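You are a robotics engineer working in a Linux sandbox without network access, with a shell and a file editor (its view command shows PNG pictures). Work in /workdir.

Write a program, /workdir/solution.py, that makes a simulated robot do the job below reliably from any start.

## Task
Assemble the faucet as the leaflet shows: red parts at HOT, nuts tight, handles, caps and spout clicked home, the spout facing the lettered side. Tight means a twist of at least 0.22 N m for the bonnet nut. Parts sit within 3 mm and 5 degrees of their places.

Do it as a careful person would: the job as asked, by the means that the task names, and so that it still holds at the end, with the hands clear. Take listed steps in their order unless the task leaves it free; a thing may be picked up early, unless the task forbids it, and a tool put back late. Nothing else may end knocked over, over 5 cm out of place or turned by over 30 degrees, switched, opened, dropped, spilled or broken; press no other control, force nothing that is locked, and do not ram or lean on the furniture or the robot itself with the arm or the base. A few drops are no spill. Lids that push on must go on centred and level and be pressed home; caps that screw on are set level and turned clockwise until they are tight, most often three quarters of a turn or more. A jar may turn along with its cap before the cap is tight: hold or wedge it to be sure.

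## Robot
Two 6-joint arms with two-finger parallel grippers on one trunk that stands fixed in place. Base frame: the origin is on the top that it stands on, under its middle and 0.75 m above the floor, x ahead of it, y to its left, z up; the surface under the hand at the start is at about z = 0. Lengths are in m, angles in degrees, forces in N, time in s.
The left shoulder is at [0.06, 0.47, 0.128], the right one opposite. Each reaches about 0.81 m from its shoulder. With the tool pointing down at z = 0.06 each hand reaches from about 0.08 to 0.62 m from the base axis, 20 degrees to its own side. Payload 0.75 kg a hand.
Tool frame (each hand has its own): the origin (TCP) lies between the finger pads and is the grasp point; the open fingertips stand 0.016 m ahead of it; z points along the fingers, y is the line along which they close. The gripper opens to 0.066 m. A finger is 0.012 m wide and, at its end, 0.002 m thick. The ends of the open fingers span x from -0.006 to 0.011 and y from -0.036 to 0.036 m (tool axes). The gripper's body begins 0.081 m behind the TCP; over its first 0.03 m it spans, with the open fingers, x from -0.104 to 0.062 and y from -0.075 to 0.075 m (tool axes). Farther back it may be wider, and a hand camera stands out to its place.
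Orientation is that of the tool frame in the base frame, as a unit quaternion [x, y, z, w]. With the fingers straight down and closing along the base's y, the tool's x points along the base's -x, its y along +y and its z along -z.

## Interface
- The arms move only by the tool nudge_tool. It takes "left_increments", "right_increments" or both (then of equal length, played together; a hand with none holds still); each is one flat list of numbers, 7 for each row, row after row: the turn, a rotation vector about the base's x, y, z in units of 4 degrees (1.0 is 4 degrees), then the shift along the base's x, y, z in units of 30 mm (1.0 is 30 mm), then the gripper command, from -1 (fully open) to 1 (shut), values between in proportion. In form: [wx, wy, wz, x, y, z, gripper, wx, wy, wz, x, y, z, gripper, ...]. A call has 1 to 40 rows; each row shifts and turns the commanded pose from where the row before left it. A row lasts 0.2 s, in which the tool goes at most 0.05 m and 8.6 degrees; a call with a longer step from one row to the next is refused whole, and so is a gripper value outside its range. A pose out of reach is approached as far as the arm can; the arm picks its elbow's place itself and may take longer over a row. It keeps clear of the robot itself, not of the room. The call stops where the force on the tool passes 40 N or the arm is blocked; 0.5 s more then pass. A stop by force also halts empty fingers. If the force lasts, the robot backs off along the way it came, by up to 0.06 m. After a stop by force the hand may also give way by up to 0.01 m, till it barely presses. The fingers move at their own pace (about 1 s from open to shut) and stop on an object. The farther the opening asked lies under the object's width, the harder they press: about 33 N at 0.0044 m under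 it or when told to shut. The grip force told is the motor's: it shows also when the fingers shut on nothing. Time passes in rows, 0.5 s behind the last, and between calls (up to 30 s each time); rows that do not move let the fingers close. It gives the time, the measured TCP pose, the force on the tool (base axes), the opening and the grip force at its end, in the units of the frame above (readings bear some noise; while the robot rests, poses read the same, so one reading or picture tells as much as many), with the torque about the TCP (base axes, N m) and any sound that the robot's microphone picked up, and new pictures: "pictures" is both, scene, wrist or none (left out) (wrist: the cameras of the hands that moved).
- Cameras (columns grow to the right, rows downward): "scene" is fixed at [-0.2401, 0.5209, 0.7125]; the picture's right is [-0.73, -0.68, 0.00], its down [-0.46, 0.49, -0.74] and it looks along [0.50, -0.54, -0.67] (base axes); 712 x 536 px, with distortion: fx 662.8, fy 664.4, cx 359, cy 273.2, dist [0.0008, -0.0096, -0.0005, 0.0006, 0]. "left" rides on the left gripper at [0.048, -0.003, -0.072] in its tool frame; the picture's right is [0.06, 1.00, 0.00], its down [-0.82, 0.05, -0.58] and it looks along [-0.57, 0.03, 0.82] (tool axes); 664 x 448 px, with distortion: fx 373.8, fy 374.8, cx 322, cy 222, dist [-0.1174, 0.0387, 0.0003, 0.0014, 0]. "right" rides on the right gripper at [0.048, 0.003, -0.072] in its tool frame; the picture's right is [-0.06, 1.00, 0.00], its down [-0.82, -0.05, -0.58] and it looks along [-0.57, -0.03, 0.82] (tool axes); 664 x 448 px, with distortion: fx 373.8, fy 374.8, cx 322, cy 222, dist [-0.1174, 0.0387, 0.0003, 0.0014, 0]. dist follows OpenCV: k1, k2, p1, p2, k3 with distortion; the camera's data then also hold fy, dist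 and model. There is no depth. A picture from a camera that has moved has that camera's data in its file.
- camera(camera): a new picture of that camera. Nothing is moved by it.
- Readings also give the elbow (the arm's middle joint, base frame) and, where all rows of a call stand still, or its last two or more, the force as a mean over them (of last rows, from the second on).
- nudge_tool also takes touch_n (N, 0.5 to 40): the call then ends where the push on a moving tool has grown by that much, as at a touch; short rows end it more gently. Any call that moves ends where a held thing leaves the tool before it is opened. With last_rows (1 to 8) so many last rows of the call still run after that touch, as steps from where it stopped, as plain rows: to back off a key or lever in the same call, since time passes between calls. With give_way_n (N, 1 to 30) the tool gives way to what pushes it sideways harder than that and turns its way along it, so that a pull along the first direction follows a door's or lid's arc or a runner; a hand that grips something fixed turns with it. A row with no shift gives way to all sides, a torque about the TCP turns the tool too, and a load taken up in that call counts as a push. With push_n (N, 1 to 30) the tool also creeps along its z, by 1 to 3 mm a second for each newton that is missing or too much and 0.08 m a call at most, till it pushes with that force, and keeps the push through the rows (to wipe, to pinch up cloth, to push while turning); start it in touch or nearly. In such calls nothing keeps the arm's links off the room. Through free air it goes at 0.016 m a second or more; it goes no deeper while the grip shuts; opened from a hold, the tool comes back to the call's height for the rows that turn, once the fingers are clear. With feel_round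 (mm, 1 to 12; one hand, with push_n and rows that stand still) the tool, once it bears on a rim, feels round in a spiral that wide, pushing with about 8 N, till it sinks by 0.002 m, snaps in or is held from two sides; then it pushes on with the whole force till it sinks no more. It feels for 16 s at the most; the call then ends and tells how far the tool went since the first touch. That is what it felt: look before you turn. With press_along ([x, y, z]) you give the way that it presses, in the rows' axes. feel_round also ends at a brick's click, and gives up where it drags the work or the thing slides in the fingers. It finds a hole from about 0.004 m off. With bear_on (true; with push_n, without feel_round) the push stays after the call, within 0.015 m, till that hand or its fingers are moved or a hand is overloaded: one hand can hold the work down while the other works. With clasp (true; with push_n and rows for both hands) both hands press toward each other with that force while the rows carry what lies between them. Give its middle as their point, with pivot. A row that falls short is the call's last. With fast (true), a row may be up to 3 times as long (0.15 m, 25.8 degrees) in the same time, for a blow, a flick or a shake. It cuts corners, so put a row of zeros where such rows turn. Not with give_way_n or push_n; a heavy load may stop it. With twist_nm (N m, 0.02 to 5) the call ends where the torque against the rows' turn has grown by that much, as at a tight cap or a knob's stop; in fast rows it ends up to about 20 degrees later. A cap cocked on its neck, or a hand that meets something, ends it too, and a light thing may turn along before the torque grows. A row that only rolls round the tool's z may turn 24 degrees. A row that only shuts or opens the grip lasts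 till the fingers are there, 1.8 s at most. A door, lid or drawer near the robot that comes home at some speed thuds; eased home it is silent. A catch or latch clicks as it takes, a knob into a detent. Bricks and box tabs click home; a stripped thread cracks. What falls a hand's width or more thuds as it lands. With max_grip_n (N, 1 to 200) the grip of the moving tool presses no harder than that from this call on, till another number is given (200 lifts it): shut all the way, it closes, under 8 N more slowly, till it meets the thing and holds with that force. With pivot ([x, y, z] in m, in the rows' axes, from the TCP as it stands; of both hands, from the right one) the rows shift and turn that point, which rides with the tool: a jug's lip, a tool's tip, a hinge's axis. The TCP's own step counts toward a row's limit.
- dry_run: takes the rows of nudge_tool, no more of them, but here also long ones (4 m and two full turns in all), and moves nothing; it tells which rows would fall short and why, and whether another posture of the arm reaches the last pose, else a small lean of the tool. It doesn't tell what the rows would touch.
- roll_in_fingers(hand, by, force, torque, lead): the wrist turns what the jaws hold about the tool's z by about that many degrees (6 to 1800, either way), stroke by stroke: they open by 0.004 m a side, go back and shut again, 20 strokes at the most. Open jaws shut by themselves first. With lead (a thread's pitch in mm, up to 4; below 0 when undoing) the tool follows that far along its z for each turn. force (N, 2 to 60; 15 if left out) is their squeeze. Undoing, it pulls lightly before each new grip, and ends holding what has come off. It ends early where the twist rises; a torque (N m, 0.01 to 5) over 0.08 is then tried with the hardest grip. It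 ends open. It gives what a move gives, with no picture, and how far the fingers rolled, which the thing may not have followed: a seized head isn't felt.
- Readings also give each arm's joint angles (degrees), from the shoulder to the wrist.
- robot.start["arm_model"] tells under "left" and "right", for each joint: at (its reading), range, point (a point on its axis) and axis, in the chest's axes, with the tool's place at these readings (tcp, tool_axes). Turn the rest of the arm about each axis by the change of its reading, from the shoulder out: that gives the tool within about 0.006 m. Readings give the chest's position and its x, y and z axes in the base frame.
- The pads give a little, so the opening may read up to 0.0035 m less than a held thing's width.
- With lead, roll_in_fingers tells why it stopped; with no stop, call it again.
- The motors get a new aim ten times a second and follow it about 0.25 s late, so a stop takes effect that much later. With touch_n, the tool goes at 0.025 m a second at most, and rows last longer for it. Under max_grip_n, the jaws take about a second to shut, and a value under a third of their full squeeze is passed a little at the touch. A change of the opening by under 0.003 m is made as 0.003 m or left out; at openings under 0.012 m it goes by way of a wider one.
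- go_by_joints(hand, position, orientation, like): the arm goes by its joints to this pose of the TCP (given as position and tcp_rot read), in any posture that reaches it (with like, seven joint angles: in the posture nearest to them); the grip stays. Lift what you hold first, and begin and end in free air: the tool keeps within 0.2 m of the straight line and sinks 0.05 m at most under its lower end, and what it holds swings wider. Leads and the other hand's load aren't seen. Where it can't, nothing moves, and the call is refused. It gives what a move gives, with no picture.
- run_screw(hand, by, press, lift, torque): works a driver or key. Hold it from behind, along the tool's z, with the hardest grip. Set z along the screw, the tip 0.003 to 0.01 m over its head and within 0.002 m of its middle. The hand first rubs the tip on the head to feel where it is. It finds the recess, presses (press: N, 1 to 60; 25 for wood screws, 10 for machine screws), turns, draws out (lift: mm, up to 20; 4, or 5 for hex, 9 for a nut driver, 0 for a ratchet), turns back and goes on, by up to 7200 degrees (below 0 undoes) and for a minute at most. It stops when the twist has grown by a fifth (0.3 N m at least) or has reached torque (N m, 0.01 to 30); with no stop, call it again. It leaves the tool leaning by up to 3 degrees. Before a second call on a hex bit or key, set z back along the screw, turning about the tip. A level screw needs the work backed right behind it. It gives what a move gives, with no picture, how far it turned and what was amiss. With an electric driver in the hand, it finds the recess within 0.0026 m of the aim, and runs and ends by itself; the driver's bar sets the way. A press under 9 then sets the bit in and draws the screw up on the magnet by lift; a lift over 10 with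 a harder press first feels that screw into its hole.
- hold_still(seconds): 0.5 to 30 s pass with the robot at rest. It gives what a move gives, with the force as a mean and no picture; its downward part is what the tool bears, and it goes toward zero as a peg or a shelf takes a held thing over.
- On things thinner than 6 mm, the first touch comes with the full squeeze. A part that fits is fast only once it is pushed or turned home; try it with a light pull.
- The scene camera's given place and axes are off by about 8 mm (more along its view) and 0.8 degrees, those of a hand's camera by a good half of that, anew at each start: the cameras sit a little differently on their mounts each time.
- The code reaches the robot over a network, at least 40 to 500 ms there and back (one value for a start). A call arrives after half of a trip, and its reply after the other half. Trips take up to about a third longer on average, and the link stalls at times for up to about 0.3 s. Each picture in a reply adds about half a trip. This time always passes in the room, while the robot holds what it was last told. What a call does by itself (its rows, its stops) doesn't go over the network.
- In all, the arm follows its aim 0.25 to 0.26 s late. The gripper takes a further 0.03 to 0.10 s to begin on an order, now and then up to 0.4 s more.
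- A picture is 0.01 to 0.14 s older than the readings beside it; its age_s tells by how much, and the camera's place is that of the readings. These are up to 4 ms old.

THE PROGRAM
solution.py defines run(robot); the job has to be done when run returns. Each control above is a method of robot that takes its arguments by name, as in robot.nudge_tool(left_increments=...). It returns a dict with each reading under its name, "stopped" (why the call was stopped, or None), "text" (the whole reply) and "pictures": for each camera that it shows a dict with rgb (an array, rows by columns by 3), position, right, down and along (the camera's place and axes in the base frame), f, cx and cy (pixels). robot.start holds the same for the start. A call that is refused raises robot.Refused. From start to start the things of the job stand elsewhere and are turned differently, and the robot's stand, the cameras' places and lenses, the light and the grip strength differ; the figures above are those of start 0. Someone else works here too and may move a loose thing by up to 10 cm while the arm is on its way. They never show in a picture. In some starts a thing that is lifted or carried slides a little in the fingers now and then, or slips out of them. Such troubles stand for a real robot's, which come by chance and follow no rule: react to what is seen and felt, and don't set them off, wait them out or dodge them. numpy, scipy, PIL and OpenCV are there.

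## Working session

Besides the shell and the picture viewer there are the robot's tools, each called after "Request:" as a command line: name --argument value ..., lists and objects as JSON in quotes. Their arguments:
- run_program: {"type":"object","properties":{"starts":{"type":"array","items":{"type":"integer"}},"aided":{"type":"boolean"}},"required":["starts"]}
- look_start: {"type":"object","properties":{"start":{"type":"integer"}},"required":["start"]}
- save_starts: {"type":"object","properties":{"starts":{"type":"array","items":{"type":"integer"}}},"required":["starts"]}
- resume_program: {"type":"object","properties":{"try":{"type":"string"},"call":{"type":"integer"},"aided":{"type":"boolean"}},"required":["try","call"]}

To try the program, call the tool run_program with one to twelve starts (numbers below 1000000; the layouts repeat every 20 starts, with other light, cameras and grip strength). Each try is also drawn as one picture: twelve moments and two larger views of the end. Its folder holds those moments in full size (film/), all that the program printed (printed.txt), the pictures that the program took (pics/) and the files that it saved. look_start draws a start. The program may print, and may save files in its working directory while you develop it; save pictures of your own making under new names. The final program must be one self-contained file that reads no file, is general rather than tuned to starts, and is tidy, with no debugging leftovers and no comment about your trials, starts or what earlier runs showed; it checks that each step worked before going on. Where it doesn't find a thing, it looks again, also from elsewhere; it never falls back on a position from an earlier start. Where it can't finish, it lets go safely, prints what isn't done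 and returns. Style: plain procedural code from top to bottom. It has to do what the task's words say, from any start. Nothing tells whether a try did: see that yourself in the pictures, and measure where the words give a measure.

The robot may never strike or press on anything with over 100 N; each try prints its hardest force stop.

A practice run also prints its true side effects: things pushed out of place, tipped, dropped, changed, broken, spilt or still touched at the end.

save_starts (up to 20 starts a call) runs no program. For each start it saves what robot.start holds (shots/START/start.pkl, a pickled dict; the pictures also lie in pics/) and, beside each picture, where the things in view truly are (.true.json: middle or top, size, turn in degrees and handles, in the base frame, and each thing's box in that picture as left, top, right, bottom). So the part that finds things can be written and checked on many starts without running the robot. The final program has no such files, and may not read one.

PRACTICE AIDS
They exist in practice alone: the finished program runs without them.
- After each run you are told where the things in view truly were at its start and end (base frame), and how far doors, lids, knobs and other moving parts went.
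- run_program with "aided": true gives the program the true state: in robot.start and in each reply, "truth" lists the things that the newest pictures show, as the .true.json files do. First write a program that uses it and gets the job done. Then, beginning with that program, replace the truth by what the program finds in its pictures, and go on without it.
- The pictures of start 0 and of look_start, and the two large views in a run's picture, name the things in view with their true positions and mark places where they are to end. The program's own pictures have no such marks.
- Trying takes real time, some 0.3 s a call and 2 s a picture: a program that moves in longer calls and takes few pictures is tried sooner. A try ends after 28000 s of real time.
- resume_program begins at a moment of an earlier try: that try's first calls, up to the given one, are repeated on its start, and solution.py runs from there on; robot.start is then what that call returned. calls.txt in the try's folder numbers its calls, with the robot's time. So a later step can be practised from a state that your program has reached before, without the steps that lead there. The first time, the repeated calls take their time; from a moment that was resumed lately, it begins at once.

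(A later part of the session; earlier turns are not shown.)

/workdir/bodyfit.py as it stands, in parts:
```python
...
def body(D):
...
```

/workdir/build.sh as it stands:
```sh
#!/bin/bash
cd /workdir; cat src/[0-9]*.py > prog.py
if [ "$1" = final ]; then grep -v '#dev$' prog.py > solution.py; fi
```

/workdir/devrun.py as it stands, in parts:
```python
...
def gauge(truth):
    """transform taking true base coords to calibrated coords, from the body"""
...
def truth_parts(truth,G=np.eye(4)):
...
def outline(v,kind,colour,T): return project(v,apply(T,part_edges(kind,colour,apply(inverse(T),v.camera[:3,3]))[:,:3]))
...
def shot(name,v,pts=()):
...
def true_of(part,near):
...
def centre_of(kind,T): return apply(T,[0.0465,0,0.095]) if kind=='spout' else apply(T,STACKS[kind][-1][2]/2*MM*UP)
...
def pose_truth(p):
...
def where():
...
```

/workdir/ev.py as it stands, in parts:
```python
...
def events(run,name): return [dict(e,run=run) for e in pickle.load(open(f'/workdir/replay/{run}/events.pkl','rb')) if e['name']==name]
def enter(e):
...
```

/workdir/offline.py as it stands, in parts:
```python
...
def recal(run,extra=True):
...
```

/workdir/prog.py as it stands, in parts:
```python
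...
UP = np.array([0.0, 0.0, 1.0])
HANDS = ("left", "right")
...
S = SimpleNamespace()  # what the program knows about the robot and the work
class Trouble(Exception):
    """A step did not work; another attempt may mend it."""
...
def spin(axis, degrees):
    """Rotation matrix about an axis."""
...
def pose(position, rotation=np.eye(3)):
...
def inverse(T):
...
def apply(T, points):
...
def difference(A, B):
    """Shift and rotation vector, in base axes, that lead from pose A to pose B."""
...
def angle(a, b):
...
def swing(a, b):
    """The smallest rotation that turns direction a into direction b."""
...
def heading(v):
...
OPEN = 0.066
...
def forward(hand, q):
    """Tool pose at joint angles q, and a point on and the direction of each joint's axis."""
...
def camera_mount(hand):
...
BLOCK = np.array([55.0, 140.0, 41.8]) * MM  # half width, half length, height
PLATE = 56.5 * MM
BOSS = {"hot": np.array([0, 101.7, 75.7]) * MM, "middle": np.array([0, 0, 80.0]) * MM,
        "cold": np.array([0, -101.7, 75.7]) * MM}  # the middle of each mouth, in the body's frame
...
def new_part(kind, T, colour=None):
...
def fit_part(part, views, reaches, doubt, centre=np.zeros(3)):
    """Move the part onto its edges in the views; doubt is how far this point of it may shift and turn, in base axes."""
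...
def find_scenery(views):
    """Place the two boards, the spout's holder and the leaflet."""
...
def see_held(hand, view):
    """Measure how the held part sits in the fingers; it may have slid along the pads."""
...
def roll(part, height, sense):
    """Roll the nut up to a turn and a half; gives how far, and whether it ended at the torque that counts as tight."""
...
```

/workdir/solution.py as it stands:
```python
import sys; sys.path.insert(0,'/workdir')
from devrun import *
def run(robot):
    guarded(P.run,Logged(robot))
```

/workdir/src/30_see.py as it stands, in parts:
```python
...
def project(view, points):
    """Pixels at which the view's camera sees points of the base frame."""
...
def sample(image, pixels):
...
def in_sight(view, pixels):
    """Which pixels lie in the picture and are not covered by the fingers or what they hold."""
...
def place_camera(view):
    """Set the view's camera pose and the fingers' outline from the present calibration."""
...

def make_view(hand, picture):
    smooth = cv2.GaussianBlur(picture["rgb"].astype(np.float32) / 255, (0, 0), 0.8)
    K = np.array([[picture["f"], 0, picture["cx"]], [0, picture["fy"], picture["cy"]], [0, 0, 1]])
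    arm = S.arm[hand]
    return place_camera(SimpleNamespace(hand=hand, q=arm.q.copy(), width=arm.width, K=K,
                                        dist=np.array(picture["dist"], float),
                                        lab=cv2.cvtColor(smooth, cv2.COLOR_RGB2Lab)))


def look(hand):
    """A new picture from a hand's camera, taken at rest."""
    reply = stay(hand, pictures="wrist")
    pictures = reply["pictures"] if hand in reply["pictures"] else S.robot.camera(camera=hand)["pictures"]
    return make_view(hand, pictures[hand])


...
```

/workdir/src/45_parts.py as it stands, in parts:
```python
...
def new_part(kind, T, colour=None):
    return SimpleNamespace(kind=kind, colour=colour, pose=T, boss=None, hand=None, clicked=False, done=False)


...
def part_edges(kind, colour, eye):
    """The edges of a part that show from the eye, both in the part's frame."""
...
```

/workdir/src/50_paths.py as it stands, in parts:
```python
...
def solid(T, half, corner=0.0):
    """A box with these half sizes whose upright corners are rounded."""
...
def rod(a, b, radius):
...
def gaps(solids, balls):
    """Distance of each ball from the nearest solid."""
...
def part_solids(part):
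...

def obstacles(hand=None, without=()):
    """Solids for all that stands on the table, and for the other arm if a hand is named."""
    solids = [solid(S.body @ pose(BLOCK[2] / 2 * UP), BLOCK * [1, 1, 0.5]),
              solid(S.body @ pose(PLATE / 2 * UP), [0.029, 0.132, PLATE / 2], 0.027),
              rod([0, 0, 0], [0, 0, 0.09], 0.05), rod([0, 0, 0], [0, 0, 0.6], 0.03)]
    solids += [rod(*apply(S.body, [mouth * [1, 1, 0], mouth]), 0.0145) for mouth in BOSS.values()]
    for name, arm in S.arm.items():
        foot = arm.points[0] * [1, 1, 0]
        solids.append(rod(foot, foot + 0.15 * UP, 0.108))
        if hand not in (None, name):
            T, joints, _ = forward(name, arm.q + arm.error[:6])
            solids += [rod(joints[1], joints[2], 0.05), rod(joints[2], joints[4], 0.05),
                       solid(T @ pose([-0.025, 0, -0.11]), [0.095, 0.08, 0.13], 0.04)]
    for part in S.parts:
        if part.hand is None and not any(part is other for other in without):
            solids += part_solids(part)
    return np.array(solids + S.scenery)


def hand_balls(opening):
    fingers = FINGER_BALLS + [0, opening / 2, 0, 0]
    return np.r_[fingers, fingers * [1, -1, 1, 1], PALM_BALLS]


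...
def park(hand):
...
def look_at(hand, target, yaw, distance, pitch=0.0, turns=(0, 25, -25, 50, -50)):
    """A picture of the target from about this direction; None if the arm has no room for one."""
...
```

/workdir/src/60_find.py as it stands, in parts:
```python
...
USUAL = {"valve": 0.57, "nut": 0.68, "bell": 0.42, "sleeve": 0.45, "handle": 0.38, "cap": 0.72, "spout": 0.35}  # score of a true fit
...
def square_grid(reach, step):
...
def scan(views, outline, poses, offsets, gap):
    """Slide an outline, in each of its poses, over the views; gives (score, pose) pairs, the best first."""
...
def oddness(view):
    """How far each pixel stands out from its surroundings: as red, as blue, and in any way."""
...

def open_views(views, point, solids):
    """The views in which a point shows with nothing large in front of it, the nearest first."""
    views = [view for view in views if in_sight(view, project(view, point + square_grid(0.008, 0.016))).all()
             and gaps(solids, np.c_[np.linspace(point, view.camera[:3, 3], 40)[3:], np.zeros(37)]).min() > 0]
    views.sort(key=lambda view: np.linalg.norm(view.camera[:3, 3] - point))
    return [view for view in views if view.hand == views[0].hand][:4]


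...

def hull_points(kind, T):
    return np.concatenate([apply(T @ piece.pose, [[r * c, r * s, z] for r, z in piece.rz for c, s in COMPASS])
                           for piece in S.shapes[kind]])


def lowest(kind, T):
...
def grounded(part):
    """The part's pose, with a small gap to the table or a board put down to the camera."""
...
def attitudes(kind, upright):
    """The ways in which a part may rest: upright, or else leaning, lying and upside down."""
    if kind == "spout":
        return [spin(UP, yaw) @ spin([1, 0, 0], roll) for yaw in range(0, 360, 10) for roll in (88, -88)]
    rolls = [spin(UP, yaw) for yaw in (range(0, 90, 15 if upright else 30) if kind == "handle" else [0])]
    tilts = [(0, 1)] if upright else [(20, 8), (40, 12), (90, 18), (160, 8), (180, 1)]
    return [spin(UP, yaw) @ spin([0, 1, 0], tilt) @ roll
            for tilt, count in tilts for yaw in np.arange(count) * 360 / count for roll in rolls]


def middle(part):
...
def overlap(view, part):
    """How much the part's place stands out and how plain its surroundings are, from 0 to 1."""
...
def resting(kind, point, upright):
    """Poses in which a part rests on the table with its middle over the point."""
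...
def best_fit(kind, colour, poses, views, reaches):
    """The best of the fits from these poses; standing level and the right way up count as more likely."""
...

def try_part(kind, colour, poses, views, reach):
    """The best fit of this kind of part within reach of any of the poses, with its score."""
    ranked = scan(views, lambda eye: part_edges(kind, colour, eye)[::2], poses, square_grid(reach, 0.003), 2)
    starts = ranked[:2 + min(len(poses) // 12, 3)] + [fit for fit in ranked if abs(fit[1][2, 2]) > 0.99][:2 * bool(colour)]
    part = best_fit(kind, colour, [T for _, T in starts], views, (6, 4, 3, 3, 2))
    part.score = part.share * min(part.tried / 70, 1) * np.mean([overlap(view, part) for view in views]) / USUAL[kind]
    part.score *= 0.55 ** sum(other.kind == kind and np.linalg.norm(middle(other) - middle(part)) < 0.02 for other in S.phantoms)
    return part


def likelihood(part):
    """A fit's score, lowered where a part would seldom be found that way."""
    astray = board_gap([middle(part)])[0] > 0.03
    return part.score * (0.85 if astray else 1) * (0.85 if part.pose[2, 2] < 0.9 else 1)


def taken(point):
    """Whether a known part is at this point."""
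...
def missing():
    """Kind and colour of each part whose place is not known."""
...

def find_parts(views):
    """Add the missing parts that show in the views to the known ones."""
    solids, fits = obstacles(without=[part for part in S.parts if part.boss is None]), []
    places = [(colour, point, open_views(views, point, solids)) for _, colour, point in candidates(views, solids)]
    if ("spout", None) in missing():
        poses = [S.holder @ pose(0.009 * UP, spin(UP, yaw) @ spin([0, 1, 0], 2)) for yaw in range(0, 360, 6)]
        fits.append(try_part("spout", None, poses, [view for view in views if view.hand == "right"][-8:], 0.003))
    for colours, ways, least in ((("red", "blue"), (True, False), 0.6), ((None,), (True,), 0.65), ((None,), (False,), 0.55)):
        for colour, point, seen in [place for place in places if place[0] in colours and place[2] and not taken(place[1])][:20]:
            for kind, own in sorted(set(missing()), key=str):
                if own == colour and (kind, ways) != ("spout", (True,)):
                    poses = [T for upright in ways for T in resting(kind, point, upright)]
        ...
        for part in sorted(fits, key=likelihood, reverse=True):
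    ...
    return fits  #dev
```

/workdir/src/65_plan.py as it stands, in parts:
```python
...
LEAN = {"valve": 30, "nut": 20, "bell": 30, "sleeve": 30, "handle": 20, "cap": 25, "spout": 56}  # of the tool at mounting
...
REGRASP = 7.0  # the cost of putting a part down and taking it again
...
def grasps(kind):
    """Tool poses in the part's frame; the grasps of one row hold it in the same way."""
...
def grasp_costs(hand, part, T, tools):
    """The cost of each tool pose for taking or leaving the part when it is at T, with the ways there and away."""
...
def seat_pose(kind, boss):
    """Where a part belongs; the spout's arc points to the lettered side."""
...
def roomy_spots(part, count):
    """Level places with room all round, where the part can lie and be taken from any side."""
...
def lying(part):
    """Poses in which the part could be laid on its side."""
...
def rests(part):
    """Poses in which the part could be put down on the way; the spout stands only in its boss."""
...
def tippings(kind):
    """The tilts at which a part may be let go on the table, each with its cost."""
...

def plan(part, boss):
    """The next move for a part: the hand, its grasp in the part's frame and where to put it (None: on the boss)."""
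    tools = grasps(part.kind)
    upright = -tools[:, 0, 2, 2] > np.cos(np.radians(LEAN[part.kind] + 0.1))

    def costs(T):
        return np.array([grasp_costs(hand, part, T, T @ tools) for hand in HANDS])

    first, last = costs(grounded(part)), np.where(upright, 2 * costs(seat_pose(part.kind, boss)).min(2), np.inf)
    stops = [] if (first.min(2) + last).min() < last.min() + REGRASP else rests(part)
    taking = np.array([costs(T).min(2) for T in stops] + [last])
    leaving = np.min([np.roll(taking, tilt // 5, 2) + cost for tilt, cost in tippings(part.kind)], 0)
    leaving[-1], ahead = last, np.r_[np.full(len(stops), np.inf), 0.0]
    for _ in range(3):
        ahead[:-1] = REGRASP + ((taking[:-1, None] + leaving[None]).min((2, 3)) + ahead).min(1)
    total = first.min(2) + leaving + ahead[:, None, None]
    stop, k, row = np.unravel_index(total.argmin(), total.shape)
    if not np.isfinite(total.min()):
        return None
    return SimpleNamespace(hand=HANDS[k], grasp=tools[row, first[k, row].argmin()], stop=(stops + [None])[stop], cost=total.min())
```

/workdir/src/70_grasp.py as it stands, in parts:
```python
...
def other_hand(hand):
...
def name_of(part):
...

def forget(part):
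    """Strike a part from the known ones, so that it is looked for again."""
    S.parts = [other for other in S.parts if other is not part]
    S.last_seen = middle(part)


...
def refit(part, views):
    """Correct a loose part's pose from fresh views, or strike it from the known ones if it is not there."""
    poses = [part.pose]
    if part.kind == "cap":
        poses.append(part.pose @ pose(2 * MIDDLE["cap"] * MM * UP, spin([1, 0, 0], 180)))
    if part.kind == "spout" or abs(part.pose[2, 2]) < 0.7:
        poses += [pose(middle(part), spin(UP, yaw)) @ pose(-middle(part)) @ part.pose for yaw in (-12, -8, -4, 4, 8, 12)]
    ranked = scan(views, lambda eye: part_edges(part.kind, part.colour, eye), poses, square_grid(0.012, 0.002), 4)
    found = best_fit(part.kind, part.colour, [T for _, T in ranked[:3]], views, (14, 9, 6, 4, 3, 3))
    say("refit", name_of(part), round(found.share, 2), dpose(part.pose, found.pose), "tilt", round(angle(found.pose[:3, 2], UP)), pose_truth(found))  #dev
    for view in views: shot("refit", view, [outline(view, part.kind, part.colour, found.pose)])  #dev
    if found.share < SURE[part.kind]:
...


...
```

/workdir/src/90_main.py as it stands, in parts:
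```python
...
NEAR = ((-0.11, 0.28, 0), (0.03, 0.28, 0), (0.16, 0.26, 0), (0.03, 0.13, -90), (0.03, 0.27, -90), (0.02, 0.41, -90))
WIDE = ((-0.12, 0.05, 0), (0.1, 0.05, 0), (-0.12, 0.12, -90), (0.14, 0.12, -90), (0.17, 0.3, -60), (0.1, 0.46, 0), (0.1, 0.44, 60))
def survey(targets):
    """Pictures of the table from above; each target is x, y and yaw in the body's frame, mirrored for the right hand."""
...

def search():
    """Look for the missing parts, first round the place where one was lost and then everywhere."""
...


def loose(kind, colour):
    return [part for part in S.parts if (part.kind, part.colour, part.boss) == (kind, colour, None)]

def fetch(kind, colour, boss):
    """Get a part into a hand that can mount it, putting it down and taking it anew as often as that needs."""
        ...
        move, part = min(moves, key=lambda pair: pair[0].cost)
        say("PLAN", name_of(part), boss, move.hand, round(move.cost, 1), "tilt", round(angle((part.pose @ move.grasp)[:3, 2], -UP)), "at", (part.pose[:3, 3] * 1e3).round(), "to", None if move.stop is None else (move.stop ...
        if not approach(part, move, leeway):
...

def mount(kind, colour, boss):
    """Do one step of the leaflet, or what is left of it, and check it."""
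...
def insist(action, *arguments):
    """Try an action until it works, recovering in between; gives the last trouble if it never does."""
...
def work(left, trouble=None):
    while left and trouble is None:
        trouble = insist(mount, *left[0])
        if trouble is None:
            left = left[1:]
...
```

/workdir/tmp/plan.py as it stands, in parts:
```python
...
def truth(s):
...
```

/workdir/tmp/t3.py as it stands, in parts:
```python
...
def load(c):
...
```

```bash
cd /workdir; cat replay/out.txt | tail -8; python3 - <<'EOF'
p='src/30_see.py'; s=open(p).read()
old=s[s.index("def make_view("):s.index("def look(hand):")]
new='''def plain_view(picture, **more):
    """A picture in Lab colours, with its lens."""
    smooth = cv2.GaussianBlur(picture["rgb"].astype(np.float32) / 255, (0, 0), 0.8)
    K = np.array([[picture["f"], 0, picture["cx"]], [0, picture["fy"], picture["cy"]], [0, 0, 1]])
    return SimpleNamespace(K=K, dist=np.array(picture["dist"], float), lab=cv2.cvtColor(smooth, cv2.COLOR_RGB2Lab), **more)


def make_view(hand, picture):
    arm = S.arm[hand]
    return place_camera(plain_view(picture, hand=hand, q=arm.q.copy(), width=arm.width))


'''
s=s.replace(old,new); open(p,'w').write(s)

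p='src/50_paths.py'; s=open(p).read()
old=s[s.index("def obstacles("):s.index("def hand_balls(")]
new='''def arm_solids(hand):
    arm = S.arm[hand]
    T, joints, _ = forward(hand, arm.q + arm.error[:6])
    return [rod(joints[1], joints[2], 0.05), rod(joints[2], joints[4], 0.05),
            solid(T @ pose([-0.025, 0, -0.11]), [0.095, 0.08, 0.13], 0.04)]


def obstacles(hand=None, without=()):
    """Solids for all that stands on the table, and for the other arm if a hand is named."""
    solids = [solid(S.body @ pose(BLOCK[2] / 2 * UP), BLOCK * [1, 1, 0.5]),
              solid(S.body @ pose(PLATE / 2 * UP), [0.029, 0.132, PLATE / 2], 0.027),
              rod([0, 0, 0], [0, 0, 0.09], 0.05), rod([0, 0, 0], [0, 0, 0.6], 0.03)]
    solids += [rod(*apply(S.body, [mouth * [1, 1, 0], mouth]), 0.0145) for mouth in BOSS.values()]
    for name, arm in S.arm.items():
        foot = arm.points[0] * [1, 1, 0]
        solids.append(rod(foot, foot + 0.15 * UP, 0.108))
        if hand not in (None, name):
            solids += arm_solids(name)
    for part in S.parts:
        if part.hand is None and not any(part is other for other in without):
            solids += part_solids(part)
    return np.array(solids + S.scenery)


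'''
s=s.replace(old,new)
s=s.rstrip('\n')+'''


def scene_view():
    """A picture from the fixed camera, with both arms out of its way."""
    for hand in HANDS:
        park(hand)
    picture = S.robot.camera(camera="scene")["pictures"]["scene"]
    view = plain_view(picture, camera=pose(picture["position"], np.array([picture["right"], picture["down"], picture["along"]]).T))
    view.covered = np.pad(np.zeros(np.subtract(view.lab.shape[:2], 8)), 4, constant_values=255)
    return view


'''
open(p,'w').write(s)

p='src/45_parts.py'; s=open(p).read()
s=s.replace("boss=None, hand=None, clicked=False, done=False)","boss=None, hand=None, strayed=False, clicked=False, done=False)")
open(p,'w').write(s)

p='src/60_find.py'; s=open(p).read()
old=s[s.index("def open_views("):s.index("def hull_points(")]
new='''def sight_gap(view, point, solids):
    """How near the line of sight to a point comes to the solids."""
    return gaps(solids, np.c_[np.linspace(point, view.camera[:3, 3], 40)[3:], np.zeros(37)]).min()


def open_views(views, point, solids):
    """The views in which a point shows with nothing large in front of it, the nearest first."""
    views = [view for view in views
             if in_sight(view, project(view, point + square_grid(0.008, 0.016))).all() and sight_gap(view, point, solids) > 0]
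    views.sort(key=lambda view: np.linalg.norm(view.camera[:3, 3] - point))
    return [view for view in views if view.hand == views[0].hand][:4]


def table_points():
    """A grid of points at which a part's middle may be, on the table or on the body."""
    x, y = np.mgrid[0.02:0.66:0.004, -0.68:0.68:0.004]
    across, along, _ = np.abs(apply(inverse(S.body), np.dstack([x, y, 0 * x]))).transpose(2, 0, 1)
    return np.dstack([x, y, 0.018 + ((across < BLOCK[0]) & (along < BLOCK[1])) * np.where(across < 0.03, PLATE, BLOCK[2])])


def peaks(level, points, blur):
    """The points of the grid at which a level has its peaks, the highest first."""
    level = cv2.GaussianBlur(level, (0, 0), blur)
    tops = (level == cv2.dilate(level, np.ones((11, 11)))) & (level > 0.12)
    return list(points[tops][np.argsort(-level[tops])][:30])


def odd_places(views):
    """Places that stand out in the views, each with its colour and the views that show it, the strongest first."""
    points, solids = table_points(), obstacles(without=[part for part in S.parts if part.boss is None])
    total, count = np.zeros(points.shape), np.zeros(points.shape[:2])
    for view in views:
        pixels = project(view, points)
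        distance = np.linalg.norm(points - view.camera[:3, 3], axis=2)
        ahead = (points - view.camera[:3, 3]) @ view.camera[:3, 2] > 0.6 * distance
        weight = in_sight(view, pixels) * ahead * (0.35 / np.maximum(distance, 0.3)) ** 4
        view.odd = oddness(view)
        total += sample(view.odd, pixels) * weight[..., None]
        count += weight
    free = gaps(solids, np.c_[points.reshape(-1, 3), np.zeros(count.size)]).reshape(count.shape) > 0.004
    free &= np.hypot(points[..., 0] - S.arm["left"].points[1, 0], np.abs(points[..., 1]) - S.arm["left"].points[1, 1]) < 0.68
    places = [(colour, point, open_views(views, point, solids))
              for k, (colour, blur) in enumerate((("red", 1.2), ("blue", 1.2), (None, 3.0)))
              for point in peaks(total[..., k] / (count + 0.2) * free, points, blur)]
    return [place for place in places if place[2]]


def changed_places():
    """Places at which the fixed camera sees a change since the present step began, the plainest first."""
    view, points = scene_view(), table_points()
    change = np.clip((np.linalg.norm(view.lab - S.before.lab, axis=2) - 5) / 12, 0, 1)
    pixels, arms = project(view, points), np.array(arm_solids("left") + arm_solids("right"))
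    shot("change", SimpleNamespace(lab=np.dstack([change * 70 + 0.3 * view.lab[..., 0], view.lab[..., 1:]])))  #dev
    return [point for point in peaks(sample(change, pixels) * in_sight(view, pixels), points, 1.5) if sight_gap(view, point, arms) > 0.02]


'''
s=s.replace(old,new)
old=s[s.index("def try_part("):s.index("def likelihood(")]
new='''def leading(ranked, count):
    """Of the ranked poses, the best few of each sort: upright, lying and upside down."""
    return [T for sort in (1, 0, -1) for T in [T for _, T in ranked if round(T[2, 2]) == sort][:count]]


def try_part(kind, colour, poses, views, reach):
    """The best fit of this kind of part within reach of any of the poses, with its score."""
    ranked = scan(views, lambda eye: part_edges(kind, colour, eye)[::2], poses, square_grid(reach, 0.003), 2)
    starts = leading(ranked, 4 if kind == "spout" else 2) + [T for _, T in ranked if abs(T[2, 2]) > 0.99][:2 * (len(poses) > 12)]
    part = best_fit(kind, colour, starts, views, (6, 4, 3, 3, 2))
    part.score = part.share * min(part.tried / 70, 1) * np.mean([overlap(view, part) for view in views]) / USUAL[kind]
    part.score *= 0.7 ** sum(other.kind == kind and np.linalg.norm(middle(other) - middle(part)) < 0.02
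                             and angle(other.pose[:3, 2], part.pose[:3, 2]) < 35 for other in S.phantoms)
    return part


'''
s=s.replace(old,new)
old=s[s.index("def find_parts("):]
new='''def fits_at(places, ways):
    """Fits of the missing parts to the places, upright or not as the ways say, the likeliest first."""
    fits = []
    for colour, point, seen in [place for place in places if not taken(place[1])]:
        for kind, own in sorted(set(missing()), key=str):
            if own == colour and (kind, ways) != ("spout", (True,)):
                poses = [T for upright in ways[kind == "spout" and len(ways) > 1:] for T in resting(kind, point, upright)]
                fits.append(try_part(kind, colour, poses, seen, 0.027 if kind in ("bell", "spout") else 0.015))
    return sorted(fits, key=likelihood, reverse=True)


def standing_spout(views):
    """The fit of the spout in its holder, if it is missing and these views show that place."""
    views = [view for view in views if view.hand == "right" and in_sight(view, project(view, S.holder[:3, 3] + 0.04 * UP))]
    poses = [S.holder @ pose(0.009 * UP, spin(UP, yaw) @ spin([0, 1, 0], 2)) for yaw in range(0, 360, 6)]
    return [try_part("spout", None, poses, views[-8:], 0.003)] if views and ("spout", None) in missing() else []


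def adopt(fits, least):
    """Add the fits that score well enough to the known parts."""
    for part in sorted(fits, key=likelihood, reverse=True):
        if part.score > least and (part.kind, part.colour) in missing() and not taken(middle(part)):
            S.parts.append(part)


def find_parts(views):
    """Find the parts as they are laid out: first the coloured ones, then those that stand, then the rest."""
    places, fits = odd_places(views), standing_spout(views)
    for colours, ways, least in ((("red", "blue"), (True, False), 0.6), ((None,), (True,), 0.65), ((None,), (False,), 0.55)):
        fits += fits_at([place for place in places if place[0] in colours and not taken(place[1])][:20], ways)
        adopt(fits, least)


'''
s=s.replace(old,new); open(p,'w').write(s)

p='src/70_grasp.py'; s=open(p).read()
old=s[s.index("    poses = [part.pose]\n"):s.index('    say("refit"')]
new='''    poses = [part.pose]
    if part.kind == "spout" or abs(part.pose[2, 2]) < 0.7:
        poses += [pose(middle(part), spin(UP, yaw)) @ pose(-middle(part)) @ part.pose for yaw in (-12, -8, -4, 4, 8, 12)]
    if part.kind != "spout" and (part.strayed or part.kind == "cap"):
        point = middle(part) * [1, 1, 0] + (lowest(part.kind, part.pose) + 0.014) * UP
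        poses += resting(part.kind, point, True) + resting(part.kind, point, False)[0 if part.strayed else -1:]
    ranked = scan(views, lambda eye: part_edges(part.kind, part.colour, eye), poses, square_grid(0.012, 0.002), 4)
    found = best_fit(part.kind, part.colour, leading(ranked, 3), views, (14, 9, 6, 4, 3, 3))
'''
s=s.replace(old,new); open(p,'w').write(s)

p='src/90_main.py'; s=open(p).read()
old=s[s.index("def search():"):s.index("def loose(")]
new='''def examine(point, near, radius):
    """Look at a place from three sides for missing parts that lie within this radius of any of the near points."""
    hand = "left" if point[1] > 0 else "right"
    park(other_hand(hand))
    S.arm[hand].opening = OPEN
    bearing = heading(point - S.arm[hand].points[1])
    views = [view for view in (look_at(hand, point, bearing + turn, 0.3) for turn in (-55, 0, 55)) if view is not None]
    places = [place for place in odd_places(views) if np.linalg.norm(near - place[1], axis=1).min() < radius]
    fits = fits_at(places, (True, False)) + standing_spout(views)
    for part in fits:
        part.strayed = True
    say("examine", (point * 1e3).round(), [(name_of(f), round(f.score, 2), round(f.share, 2), (middle(f) * 1e3).round(), round(angle(f.pose[:3, 2], UP)), pose_truth(f)) for f in fits[:3]])  #dev
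    for view in views: shot("examine", view, [outline(view, f.kind, f.colour, f.pose) for f in fits[:1]])  #dev
    adopt(fits, 0.5)


def search(kind, colour):
    """Look for a missing part where the table has changed, then where it was lost, then everywhere."""
    changes, done = changed_places(), []
    say("changes", (np.array(changes) * 1e3).round().tolist())  #dev
    for point in changes:
        if len(done) < 5 and not loose(kind, colour) and all(np.linalg.norm(point - other) > 0.07 for other in done):
            examine(point, np.array(changes), 0.045)
            done.append(point)
    if not loose(kind, colour) and S.last_seen is not None:
        examine(S.last_seen * [1, 1, 0], S.last_seen[None] * [1, 1, 0], 0.13)
    for targets in (NEAR, WIDE):
        if not loose(kind, colour):
            views = survey(targets)
            for guess in (standing_spout(views) + fits_at(odd_places(views), (True, False)))[:5]:
                if guess.score > 0.35 and not loose(kind, colour):
                    examine(middle(guess), middle(guess)[None], 0.035)
    say("after search missing", missing())  #dev
    if not loose(kind, colour):
        S.phantoms = []
        raise Trouble("no %s is to be seen" % kind)


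'''
s=s.replace(old,new)
old=s[s.index("def fetch("):s.index('        say("PLAN"')]
new='''def next_move(parts, boss):
    """The best move for one of these parts; if all are hemmed in, one that takes a neighbour out of the way."""
    neighbours = [other for other in S.parts if other.boss is None and other.kind != "spout"
                  and 0 < min(np.linalg.norm(middle(other) - middle(part)) for part in parts) < 0.085]
    neighbours.sort(key=lambda other: min(np.linalg.norm(middle(other) - middle(part)) for part in parts))
    for group, goal in [(parts, boss)] + [([other], None) for other in neighbours]:
        moves = [move for move in (plan(part, goal) for part in group) if move is not None]
        if moves:
            return min(moves, key=lambda move: move.cost)
    for part in parts:
        forget(part, doubted=True)
    raise Trouble("no hand can take the %s as it lies" % name_of(parts[0]))


def fetch(kind, colour, boss):
    """Get a part into a hand that can mount it, putting it down and taking it anew as often as that needs."""
    leeway = 1.0
    for _ in range(12):
        if not loose(kind, colour):
            search(kind, colour)
        move = next_move(loose(kind, colour), boss)
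        part = move.part
'''
s=s.replace(old,new)
s=s.replace("""        trouble = insist(mount, *left[0])
""","""        trouble = insist(note_table) or insist(mount, *left[0])
""")
s=s.replace('''def mount(kind, colour, boss):''','''def note_table():
    """Keep a picture of the table, so that what moves later can be told."""
    S.before = scene_view()


def mount(kind, colour, boss):''')
open(p,'w').write(s)

p='src/70_grasp.py'; s=open(p).read()
s=s.replace('''def forget(part):
    """Strike a part from the known ones, so that it is looked for again."""
    S.parts = [other for other in S.parts if other is not part]
''','''def forget(part, doubted=False):
    """Strike a part from the known ones, so that it is looked for again; a doubted pose counts for less from then on."""
    S.parts = [other for other in S.parts if other is not part]
    S.phantoms += [part] * doubted
''')
s=s.replace("        forget(part)\n        S.phantoms.append(part)\n","        forget(part, doubted=True)\n")
open(p,'w').write(s)

p='src/65_plan.py'; s=open(p).read()
old=s[s.index("def plan("):]
new='''def plan(part, boss):
    """The next move for a part: the hand, its grasp in the part's frame and where to put it (None: on the boss).

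    With no boss named, the part is only to be put where it has room."""
    tools = grasps(part.kind)
    upright = -tools[:, 0, 2, 2] > np.cos(np.radians(LEAN[part.kind] + 0.1))

    def costs(T):
        return np.array([grasp_costs(hand, part, T, T @ tools) for hand in HANDS])

    first = costs(grounded(part))
    if boss is None:
        last, stops = np.full(first.shape[:2], np.inf), [pose(point) for point in roomy_spots(part, 6)] + lying(part)
    else:
        last = np.where(upright, 2 * costs(seat_pose(part.kind, boss)).min(2), np.inf)
        stops = [] if (first.min(2) + last).min() < last.min() + REGRASP or np.isinf(first.min()) else rests(part)
    taking = np.array([costs(T).min(2) for T in stops] + [last])
    leaving = np.min([np.roll(taking, tilt // 5, 2) + cost for tilt, cost in tippings(part.kind)], 0)
    leaving[-1], ahead = last, np.r_[np.full(len(stops), np.inf), 0.0]
    for _ in range(3):
        ahead[:-1] = REGRASP + ((taking[:-1, None] + leaving[None]).min((2, 3)) + ahead).min(1)
    if boss is None:
        ahead[:-1] = [REGRASP * (T[2, 2] < 0.7) for T in stops]
    total = first.min(2) + leaving + ahead[:, None, None]
    stop, k, row = np.unravel_index(total.argmin(), total.shape)
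    if not np.isfinite(total.min()):
        return None
    return SimpleNamespace(part=part, hand=HANDS[k], grasp=tools[row, first[k, row].argmin()], stop=(stops + [None])[stop], cost=total.min())


'''
s=s.replace(old,new); open(p,'w').write(s)
EOF
./build.sh; python3 -c "import prog"; cat tmp/det.py; cat replay/out.txt | tail -3
```

```text
Stopped, because the sleeve is not where it was. Not done: sleeve (middle), bell (hot), bell (cold), handle (hot), handle (cold), cap (hot), cap (cold), spout (middle).
026_start31 50 693 694
Stopped, because no cap is found within reach. Not done: cap (hot), cap (cold), spout (middle).
026_start34 68 1275 1276
numpy/_core/fromnumeric.py:3860: RuntimeWarning: Mean of empty slice.
  return _methods._mean(a, axis=axis, dtype=dtype,
numpy/_core/_methods.py:144: RuntimeWarning: invalid value encountered in scalar divide
  ret = ret.dtype.type(ret / rcount)
from offline import *
import pickle,sys,os
for s in eval(os.environ['L']):
    V,T=recal(f'022_start{s}'); G=gauge(T); TP=truth_parts(T,G); find_scenery(V); t0=time.time(); F=find_parts(V); line=f'{s} {time.time()-t0:.0f}s miss={missing()} '
    for p in sorted(S.parts,key=lambda p:p.kind):
        c=apply(p.pose,[0.0465,0,0.095]) if p.kind=='spout' else apply(p.pose,STACKS[p.kind][-1][2]/2*MM*UP)
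        d,q=min(((np.linalg.norm(c-q.centre),q) for q in TP if q.kind==p.kind and q.colour==p.colour),key=lambda x:x[0])
        line+=f"{p.kind[:2]}:{p.score:.2f}/{d*1e3:.0f}/{angle(p.pose[:3,2],UP):.0f}"+(f"({q.truth['tilt']}) " if q.truth['tilt']>3 else ' ')
    line+='   FALSE '+' '.join(f"{p.kind[:2]}:{p.score:.2f}" for p in sorted((p for p in F if not taken(middle(p))),key=lambda p:-p.score)[:3])
    print(line,flush=True)
  return _methods._mean(a, axis=axis, dtype=dtype,
numpy/_core/_methods.py:144: RuntimeWarning: invalid value encountered in scalar divide
  ret = ret.dtype.type(ret / rcount)
```

```bash
cd /workdir; python3 - <<'EOF'
p='src/60_find.py'; s=open(p).read()
s=s.replace("""        return [spin(UP, yaw) @ spin([1, 0, 0], roll) for yaw in range(0, 360, 10) for roll in (88, -88)]""","""        return [spin(UP, yaw) @ spin([1, 0, 0], roll) for yaw in range(0, 360, 10) for roll in (88, -88) if not upright]""")
s=s.replace("""            if own == colour and (kind, ways) != ("spout", (True,)):
                poses = [T for upright in ways[kind == "spout" and len(ways) > 1:] for T in resting(kind, point, upright)]
""","""            poses = [T for upright in ways if own == colour for T in resting(kind, point, upright)]
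            if poses:
""")
open(p,'w').write(s)
p='tmp/det.py'; s=open(p).read()
s=s[:s.index("    line+='   FALSE")]+"    print(line,flush=True)\n"
s=s.replace("V,T=recal(","S.phantoms=[]; V,T=recal(").replace("""line+=f"{p.kind[:2]}:{p.score:.2f}/{d*1e3:.0f}/{angle(p.pose[:3,2],UP):.0f}"+(f"({q.truth['tilt']}) " if q.truth['tilt']>3 else ' ')""","""line+=(f"{p.kind[:2]}:{p.score:.2f}/{d*1e3:.0f}/{angle(p.pose[:3,2],UP):.0f}({q.truth['tilt']}) " if d>0.005 or p.score<0.75 or abs(angle(p.pose[:3,2],UP)-q.truth['tilt'])>10 else '')""")
open(p,'w').write(s)
EOF
./build.sh; L='range(0,10)' OMP_NUM_THREADS=1 python3 - < tmp/det.py > tmp/d1.txt 2>&1 & cd /workdir; L='range(10,20)' OMP_NUM_THREADS=1 python3 - < tmp/det.py > tmp/d2.txt 2>&1; wait; cat tmp/d1.txt tmp/d2.txt; grep ^026 replay/out.txt | wc -l
```

```text
Traceback (most recent call last):
  File "<stdin>", line 4, in <module>
  File "/workdir/offline.py", line 55, in recal
    R=loadrun(run); seen=set(); V=[]
  File "/workdir/offline.py", line 26, in loadrun
    R=recs(run); init(R[0]); S.parts=[]; S.scenery=[]; S.shapes=build_shapes()
                      ~^^^
IndexError: list index out of range
Traceback (most recent call last):
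  File "<stdin>", line 4, in <module>
  File "/workdir/offline.py", line 55, in recal
    R=loadrun(run); seen=set(); V=[]
  File "/workdir/offline.py", line 26, in loadrun
    R=recs(run); init(R[0]); S.parts=[]; S.scenery=[]; S.shapes=build_shapes()
                      ~^^^
IndexError: list index out of range
9
```

```bash
cd /workdir; ls runs | tr '\n' ' '; ls runs/022_start0 runs/023* 2>/dev/null | head -30; df -h /workdir | tail -1; du -sh runs; cat replay/out.txt | grep ^026; pgrep -af replay/go.py
```

```text
002_start0 003_start0 003_start11 003_start2 003_start6 004_start0 004_start11 005_start0 005_start11 006_start0 006_start6 007_start0 008_start0 009_start0 010_start0 011_start0 012_start0 013_start0 014_start0 015_start0 016_start0 017_start0 018_start0 019_start0 020_start0 021_start0 022_start1 022_start11 022_start15 022_start16 022_start19 022_start3 022_start4 022_start5 022_start8 023_start0 023_start1 024_start0 025_start0 025_start1 025_start19 025_start3 025_start5 026_start22 026_start24 026_start26 026_start27 026_start28 026_start29 026_start30 026_start31 026_start34 026_start35 026_start36 026_start38 027_start24 027_start30 027_start31 027_start36 runs/023_start0:
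dev.txt
film
film.png
log.pkl
pics
printed.txt
rec
solution.py

runs/023_start1:
dev.txt
film
film.png
log.pkl
pics
printed.txt
rec
solution.py
/dev/vda        252G  8.7G   73G  11% /
6.5G	runs
026_start22 53 1053 1054
026_start24 79 1523 1524
026_start26 94 1667 1668
026_start27 62 1123 1124
026_start28 45 741 742
026_start29 75 1174 1175
026_start30 100 1522 1523
026_start31 50 693 694
026_start34 68 1275 1276
7487 xargs -P2 -n1 python3 replay/go.py
```

```bash
cd /workdir; cat > tmp/det2.py <<'EOF'
from ev import *
import os
for run in os.environ['L'].split():
    if run.startswith('022'):
        S.phantoms=[]; V,T=recal(run); find_scenery(V)
    else:
        e=events(run,'find_parts')[0]; a,V=enter(e); T={}
        for v in V:
            for t in pickle.load(open(f"runs/{run}/rec/{v.n:04d}.pkl",'rb')).get('truth') or []:
                if 'centre' in t: T[(t['name'],tuple(np.round(t['centre'],2)))]=t
        T=list(T.values())
    TP=truth_parts(T,gauge(T)); t0=time.time(); find_parts(V); line=f'{run} {time.time()-t0:.0f}s miss={missing()} '
    for p in sorted(S.parts,key=lambda p:p.kind):
        c=centre_of(p.kind,p.pose)
        d,q=min(((np.linalg.norm(c-q.centre),q) for q in TP if q.kind==p.kind and q.colour==p.colour),key=lambda x:x[0])
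        line+=(f"{p.kind[:2]}:{p.score:.2f}/{d*1e3:.0f}/{angle(p.pose[:3,2],UP):.0f}({q.truth['tilt']}) " if d>0.006 or p.score<0.75 or abs(angle(p.pose[:3,2],UP)-q.truth['tilt'])>12 else '')
    print(line,flush=True)
    pickle.dump({k:v for k,v in vars(S).items() if k not in('robot','reply','calibration')},open(f'tmp/state{int(run[9:])%20}.pkl','wb'))
EOF
L="022_start1 022_start3 022_start5 022_start19 026_start22 026_start24 026_start26 026_start27 026_start28 026_start29 026_start30 026_start31 026_start34 022_start15 022_start16" OMP_NUM_THREADS=1 python3 - < tmp/det2.py
```

```text
022_start1 34s miss=[] 
022_start3 32s miss=[] 
022_start5 31s miss=[] nu:1.05/5/17(0) 
022_start19 30s miss=[] 
026_start22 31s miss=[] 
026_start24 31s miss=[] be:0.71/2/0(0) 
026_start26 34s miss=[] 
026_start27 25s miss=[] 
026_start28 26s miss=[] ha:0.76/8/0(0) va:0.89/7/0(0) va:0.61/4/2(0) 
026_start29 38s miss=[] be:0.71/5/17(16) ca:0.71/1/180(180) 
026_start30 21s miss=[] sp:0.75/2/3(3) 
026_start31 21s miss=[] 
026_start34 20s miss=[] 
022_start15 20s miss=[] 
022_start16 52s miss=[] be:0.69/2/16(12) 
```

```bash
cd /workdir; grep -c ^026 replay/out.txt; cat > tmp/hb.py <<'EOF'
from ev import *
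import sys,os
def cand(hand,view,first):
    arm=S.arm[hand]; kind,colour=arm.held.kind,arm.held.colour
    frame=pose(PINCH,swing(UP,-view.tool[2,:3]*[1,0,1]))
    inner=SimpleNamespace(**vars(view)); inner.camera=inverse(frame)@camera_mount(hand)
    start=inverse(frame)@first; centre=inverse(start)[:3,3]
    firm=new_part(kind,start,colour); firm.share=fit_part(firm,[inner],(12,8,5,3,3),[2*MM,.3*MM,.7*MM,.02,.03,.05],centre)
    poses=[pose([0,0,z],spin([0,1,0],t))@start for z in(-.003,0,.003,.006,.009) for t in(-36,-24,-12,-6,0,6,12,24,36)]
    fits=[firm]
    for _,T in scan([inner],lambda eye:part_edges(kind,colour,eye),poses,np.outer(np.arange(-2,3),[1.2*MM,0,0]),4)[:4]:
        f=new_part(kind,T,colour); f.share=fit_part(f,[inner],(12,8,5,3,3),[1.2*MM,.3*MM,3*MM,.02,.15,.1],centre); fits.append(f)
    out=[]
    for f in fits:
        d=difference(start@pose(centre),f.pose@pose(centre)); out.append(dict(grip=frame@f.pose,ev=f.evidence,share=f.share,tried=f.tried,d=np.r_[d[:3]*1e3,np.degrees(d[3:])]))
    return out
res=[]
for run in os.environ['L'].split():
    last=None
    for e in events(run,'see_held'):
        (hand,_),(v,)=enter(e); arm=S.arm[hand]; p=arm.held
        new=last is None or not np.allclose(last,p.pose); last=p.pose
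        if new: first=arm.first_grip.copy(); k=0
        k+=1
        q=true_of(p,centre_of(p.kind,v.tool@first))
        if q is None: continue
        C=cand(hand,v,first)
        try: see_held(hand,v)
        except Trouble: pass
        def score(G):
            T=v.tool@G; return np.r_[(v.tool[:3,:3].T@(centre_of(p.kind,T)-q.centre))*1e3,angle(T[:3,2],UP)-q.truth['tilt']]
        for c in C: c['err']=score(c['grip'])
        res.append(dict(run=run,n=e['n'],kind=p.kind,k=k,C=C,old=score(arm.grip),first=score(first)))
pickle.dump(res,open(os.environ['O'],'wb'))
EOF
(L="026_start22 026_start24 026_start26 026_start27 026_start28" O=tmp/hb1.pkl OMP_NUM_THREADS=1 python3 - < tmp/hb.py &  L="026_start29 026_start30 026_start31 026_start34 026_start35 026_start36" O=tmp/hb2.pkl OMP_NUM_THREADS=1 python3 - < tmp/hb.py; wait) 2>&1 | tail -5; ls -la tmp/hb*.pkl
```

```text
12
-rw-r--r-- 1 agent agent 357339 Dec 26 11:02 tmp/hb1.pkl
-rw-r--r-- 1 agent agent 434983 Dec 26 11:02 tmp/hb2.pkl
```

```bash
cd /workdir; cat > tmp/t.py <<'EOF'
import pickle,numpy as np
R=pickle.load(open('tmp/hb1.pkl','rb'))+pickle.load(open('tmp/hb2.pkl','rb'))
# only events where some hypothesis is near truth (else truth stale / hopeless)
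def bad(e): return np.hypot(e[0],e[2])>3.5 or abs(e[3])>6
R=[r for r in R if abs(r['first'][1])<3]
print(len(R))
def pick(r,b0,bp,ct,cs):
    C=r['C']; ev=[C[0]['ev']+b0+bp*abs(C[0]['ev'])]+[c['ev']-ct*abs(c['d'][4])-cs*abs(c['d'][2])-cs*abs(c['d'][0]) for c in C[1:]]
    return C[int(np.argmax(ev))]['err']
kinds=['valve','nut','sleeve','bell','handle','cap','spout']
def rep(name,f):
    print(f'{name:22s}',' '.join(f"{k[:3]} {sum(bad(f(r)) for r in R if r['kind']==k)}/{sum(r['kind']==k for r in R)}" for k in kinds),'tot',sum(bad(f(r)) for r in R))
rep('first',lambda r:r['first']); rep('firm',lambda r:r['C'][0]['err']); rep('old',lambda r:r['old'])
rep('oracle',lambda r:min((c['err'] for c in r['C']),key=lambda e:np.hypot(e[0],e[2])/3.5+abs(e[3])/6))
for a in [(6,.2,0,0),(3,.1,0,0),(3,.1,.2,.5),(3,.1,.2,1.5),(6,.2,.2,1),(0,.1,.3,1.5),(10,.2,0,0),(10,.2,.1,1)]: rep(str(a),lambda r:pick(r,*a))
for k in kinds:
    for nm,f in (('first',lambda r:r['first']),('firm',lambda r:r['C'][0]['err'])):
        E=np.array([f(r) for r in R if r['kind']==k and r['k']==1 and not bad(r['first'])]); print(k,nm,len(E),'mean',E.mean(0).round(1),'std',E.std(0).round(1),end=' | ')
    print()
EOF
python3 - < tmp/t.py
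```

```text
392
first                  val 5/67 nut 7/75 sle 9/28 bel 7/70 han 9/44 cap 14/76 spo 18/32 tot 69
firm                   val 2/67 nut 6/75 sle 9/28 bel 6/70 han 7/44 cap 14/76 spo 18/32 tot 62
old                    val 1/67 nut 4/75 sle 7/28 bel 6/70 han 14/44 cap 18/76 spo 18/32 tot 68
oracle                 val 1/67 nut 3/75 sle 7/28 bel 3/70 han 3/44 cap 11/76 spo 14/32 tot 42
(6, 0.2, 0, 0)         val 2/67 nut 4/75 sle 8/28 bel 3/70 han 8/44 cap 17/76 spo 19/32 tot 61
(3, 0.1, 0, 0)         val 2/67 nut 4/75 sle 8/28 bel 3/70 han 9/44 cap 19/76 spo 21/32 tot 66
(3, 0.1, 0.2, 0.5)     val 2/67 nut 4/75 sle 8/28 bel 3/70 han 8/44 cap 16/76 spo 17/32 tot 58
(3, 0.1, 0.2, 1.5)     val 2/67 nut 4/75 sle 8/28 bel 3/70 han 8/44 cap 16/76 spo 17/32 tot 58
(6, 0.2, 0.2, 1)       val 2/67 nut 3/75 sle 8/28 bel 3/70 han 6/44 cap 12/76 spo 17/32 tot 51
(0, 0.1, 0.3, 1.5)     val 2/67 nut 4/75 sle 8/28 bel 3/70 han 8/44 cap 16/76 spo 17/32 tot 58
(10, 0.2, 0, 0)        val 2/67 nut 3/75 sle 8/28 bel 3/70 han 7/44 cap 14/76 spo 18/32 tot 55
(10, 0.2, 0.1, 1)      val 2/67 nut 3/75 sle 9/28 bel 3/70 han 6/44 cap 14/76 spo 16/32 tot 53
valve first 31 mean [ 0.5  0.1 -0.6 -0.2] std [1.  0.8 1.  0.6] | valve firm 31 mean [ 0.4  0.1 -0.5  0. ] std [1.  0.8 1.1 0.7] | 
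nut first 33 mean [ 0.4 -0.3  0.1  0.2] std [1.1 1.  0.9 0.6] | nut firm 33 mean [ 0.3 -0.3  0.1  0.4] std [1.1 1.  0.9 0.5] | 
sleeve first 8 mean [ 1.3 -0.2 -0.2  1.3] std [0.9 1.4 1.1 0.8] | sleeve firm 8 mean [ 1.7 -0.2 -0.6  0.8] std [1.  1.4 1.  0.9] | 
bell first 24 mean [-0.3 -0.1 -0.5  0.5] std [1.3 0.9 1.3 0.9] | bell firm 24 mean [-0.3 -0.1 -0.5  0.3] std [1.2 0.9 1.2 0.6] | 
handle first 16 mean [-0.3 -0.1  1.  -0.7] std [1.3 1.1 1.4 1.6] | handle firm 16 mean [-0.6 -0.   1.1 -0.2] std [1.1 1.2 1.2 1.7] | 
cap first 31 mean [-0.4  0.2 -0.1 -0.1] std [1.2 1.1 1.  1.9] | cap firm 31 mean [-0.4  0.1 -0.2 -0.1] std [1.2 1.1 1.  1.8] | 
spout first 7 mean [ 0.8 -1.1  0.3 -0. ] std [0.9 0.8 1.6 0.6] | spout firm 7 mean [ 0.9 -1.7 -0.  -0. ] std [1.  1.  1.7 0.9] | 
```

```bash
cd /workdir; cat > tmp/t.py <<'EOF'
import pickle,numpy as np
np.set_printoptions(precision=0,suppress=True)
R=pickle.load(open('tmp/hb1.pkl','rb'))+pickle.load(open('tmp/hb2.pkl','rb'))
def pick(r,b0=6,bp=.2,ct=.2,cs=1):
    C=r['C']; ev=[C[0]['ev']+b0+bp*abs(C[0]['ev'])]+[c['ev']-ct*abs(c['d'][4])-cs*abs(c['d'][2])-cs*abs(c['d'][0]) for c in C[1:]]
    return C[int(np.argmax(ev))]
for r in R:
    if r['kind']=='spout' and r['run'][-2:] not in('35','36') or r['kind']=='sleeve' and (np.hypot(r['first'][0],r['first'][2])>3.5 or abs(r['first'][3])>6):
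        c=pick(r); print(r['run'][-2:],r['n'],r['kind'][:2],r['k'],'first',r['first'],'new',c['err'],round(c['share'],2),'firm' if c is r['C'][0] else c['d'][[0,2,4]])
EOF
python3 - < tmp/t.py | sed 's/  */ /g; s/\. / /g; s/\.\]/]/g; s/\[ /[/g'
```

```text
22 1016 sp 1 first [-0 -2 1 -1] new [1 -3 0 -1] 0.61 firm
22 1019 sp 2 first [-1 -1 0 0] new [0 -1 -0 -0] 0.6 firm
24 594 sl 1 first [1 0 2 -6] new [1 0 1 -4] 0.56 firm
26 1259 sp 1 first [0 -1 3 0] new [0 -1 3 1] 0.63 firm
26 1262 sp 2 first [2 0 -1 -0] new [2 -0 -2 -1] 0.66 firm
26 1306 sp 1 first [2 -1 -0 1] new [1 -1 -0 1] 0.61 firm
26 1308 sp 2 first [3 4 1 -0] new [3 4 -0 0] 0.55 firm
26 1338 sp 3 first [1 2 2 -2] new [0 2 1 -3] 0.55 firm
26 1371 sp 4 first [4 4 1 -2] new [4 4 -1 -1] 0.51 firm
26 1457 sp 1 first [6 4 -3 -1] new [6 3 -4 -1] 0.47 firm
26 1547 sp 2 first [6 1 -5 -2] new [6 1 -5 -1] 0.48 firm
26 1621 sp 1 first [-0 -0 4 -0] new [1 -0 0 -0] 0.69 [3 -3 -1]
26 1623 sp 2 first [1 1 4 1] new [2 1 0 1] 0.7 [3 -3 -1]
27 484 sl 1 first [4 1 5 -4] new [5 1 1 -5] 0.68 [-0 -4 0]
27 1037 sp 1 first [-0 -2 0 0] new [0 -2 -0 -0] 0.64 firm
27 1040 sp 2 first [-1 -1 2 -0] new [-2 -1 3 -0] 0.6 firm
27 1081 sp 1 first [4 -0 -5 4] new [4 -0 -5 5] 0.45 firm
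27 1083 sp 2 first [-1 6 -7 1] new [6 6 -3 1] 0.64 [1 8 -0]
27 1088 sp 3 first [-6 1 -3 1] new [1 1 -1 0] 0.6 [2 7 1]
28 480 sl 1 first [4 1 1 1] new [4 1 0 -2] 0.43 firm
28 579 sl 3 first [17 -1 18 -76] new [15 -1 17 -76] 0.16 firm
28 584 sl 4 first [15 -0 17 -21] new [14 0 16 -21] 0.09 firm
28 657 sl 5 first [15 -0 20 -33] new [16 -0 21 -33] 0.06 firm
29 987 sp 1 first [-0 4 2 -1] new [1 5 2 -1] 0.64 firm
29 990 sp 2 first [1 2 -0 -1] new [2 1 -0 -1] 0.61 firm
29 1023 sp 3 first [-1 2 -2 -4] new [-2 2 -1 -3] 0.45 firm
29 1135 sp 4 first [-2 1 -3 1] new [-1 3 -2 0] 0.45 firm
31 518 sl 1 first [-1 -1 1 -10] new [-1 -1 -1 0] 0.79 [-1 -2 -11]
31 520 sl 2 first [0 0 2 10] new [1 -0 1 9] 0.8 firm
31 594 sl 3 first [1 1 12 -51] new [1 1 12 -51] 0.1 firm
```

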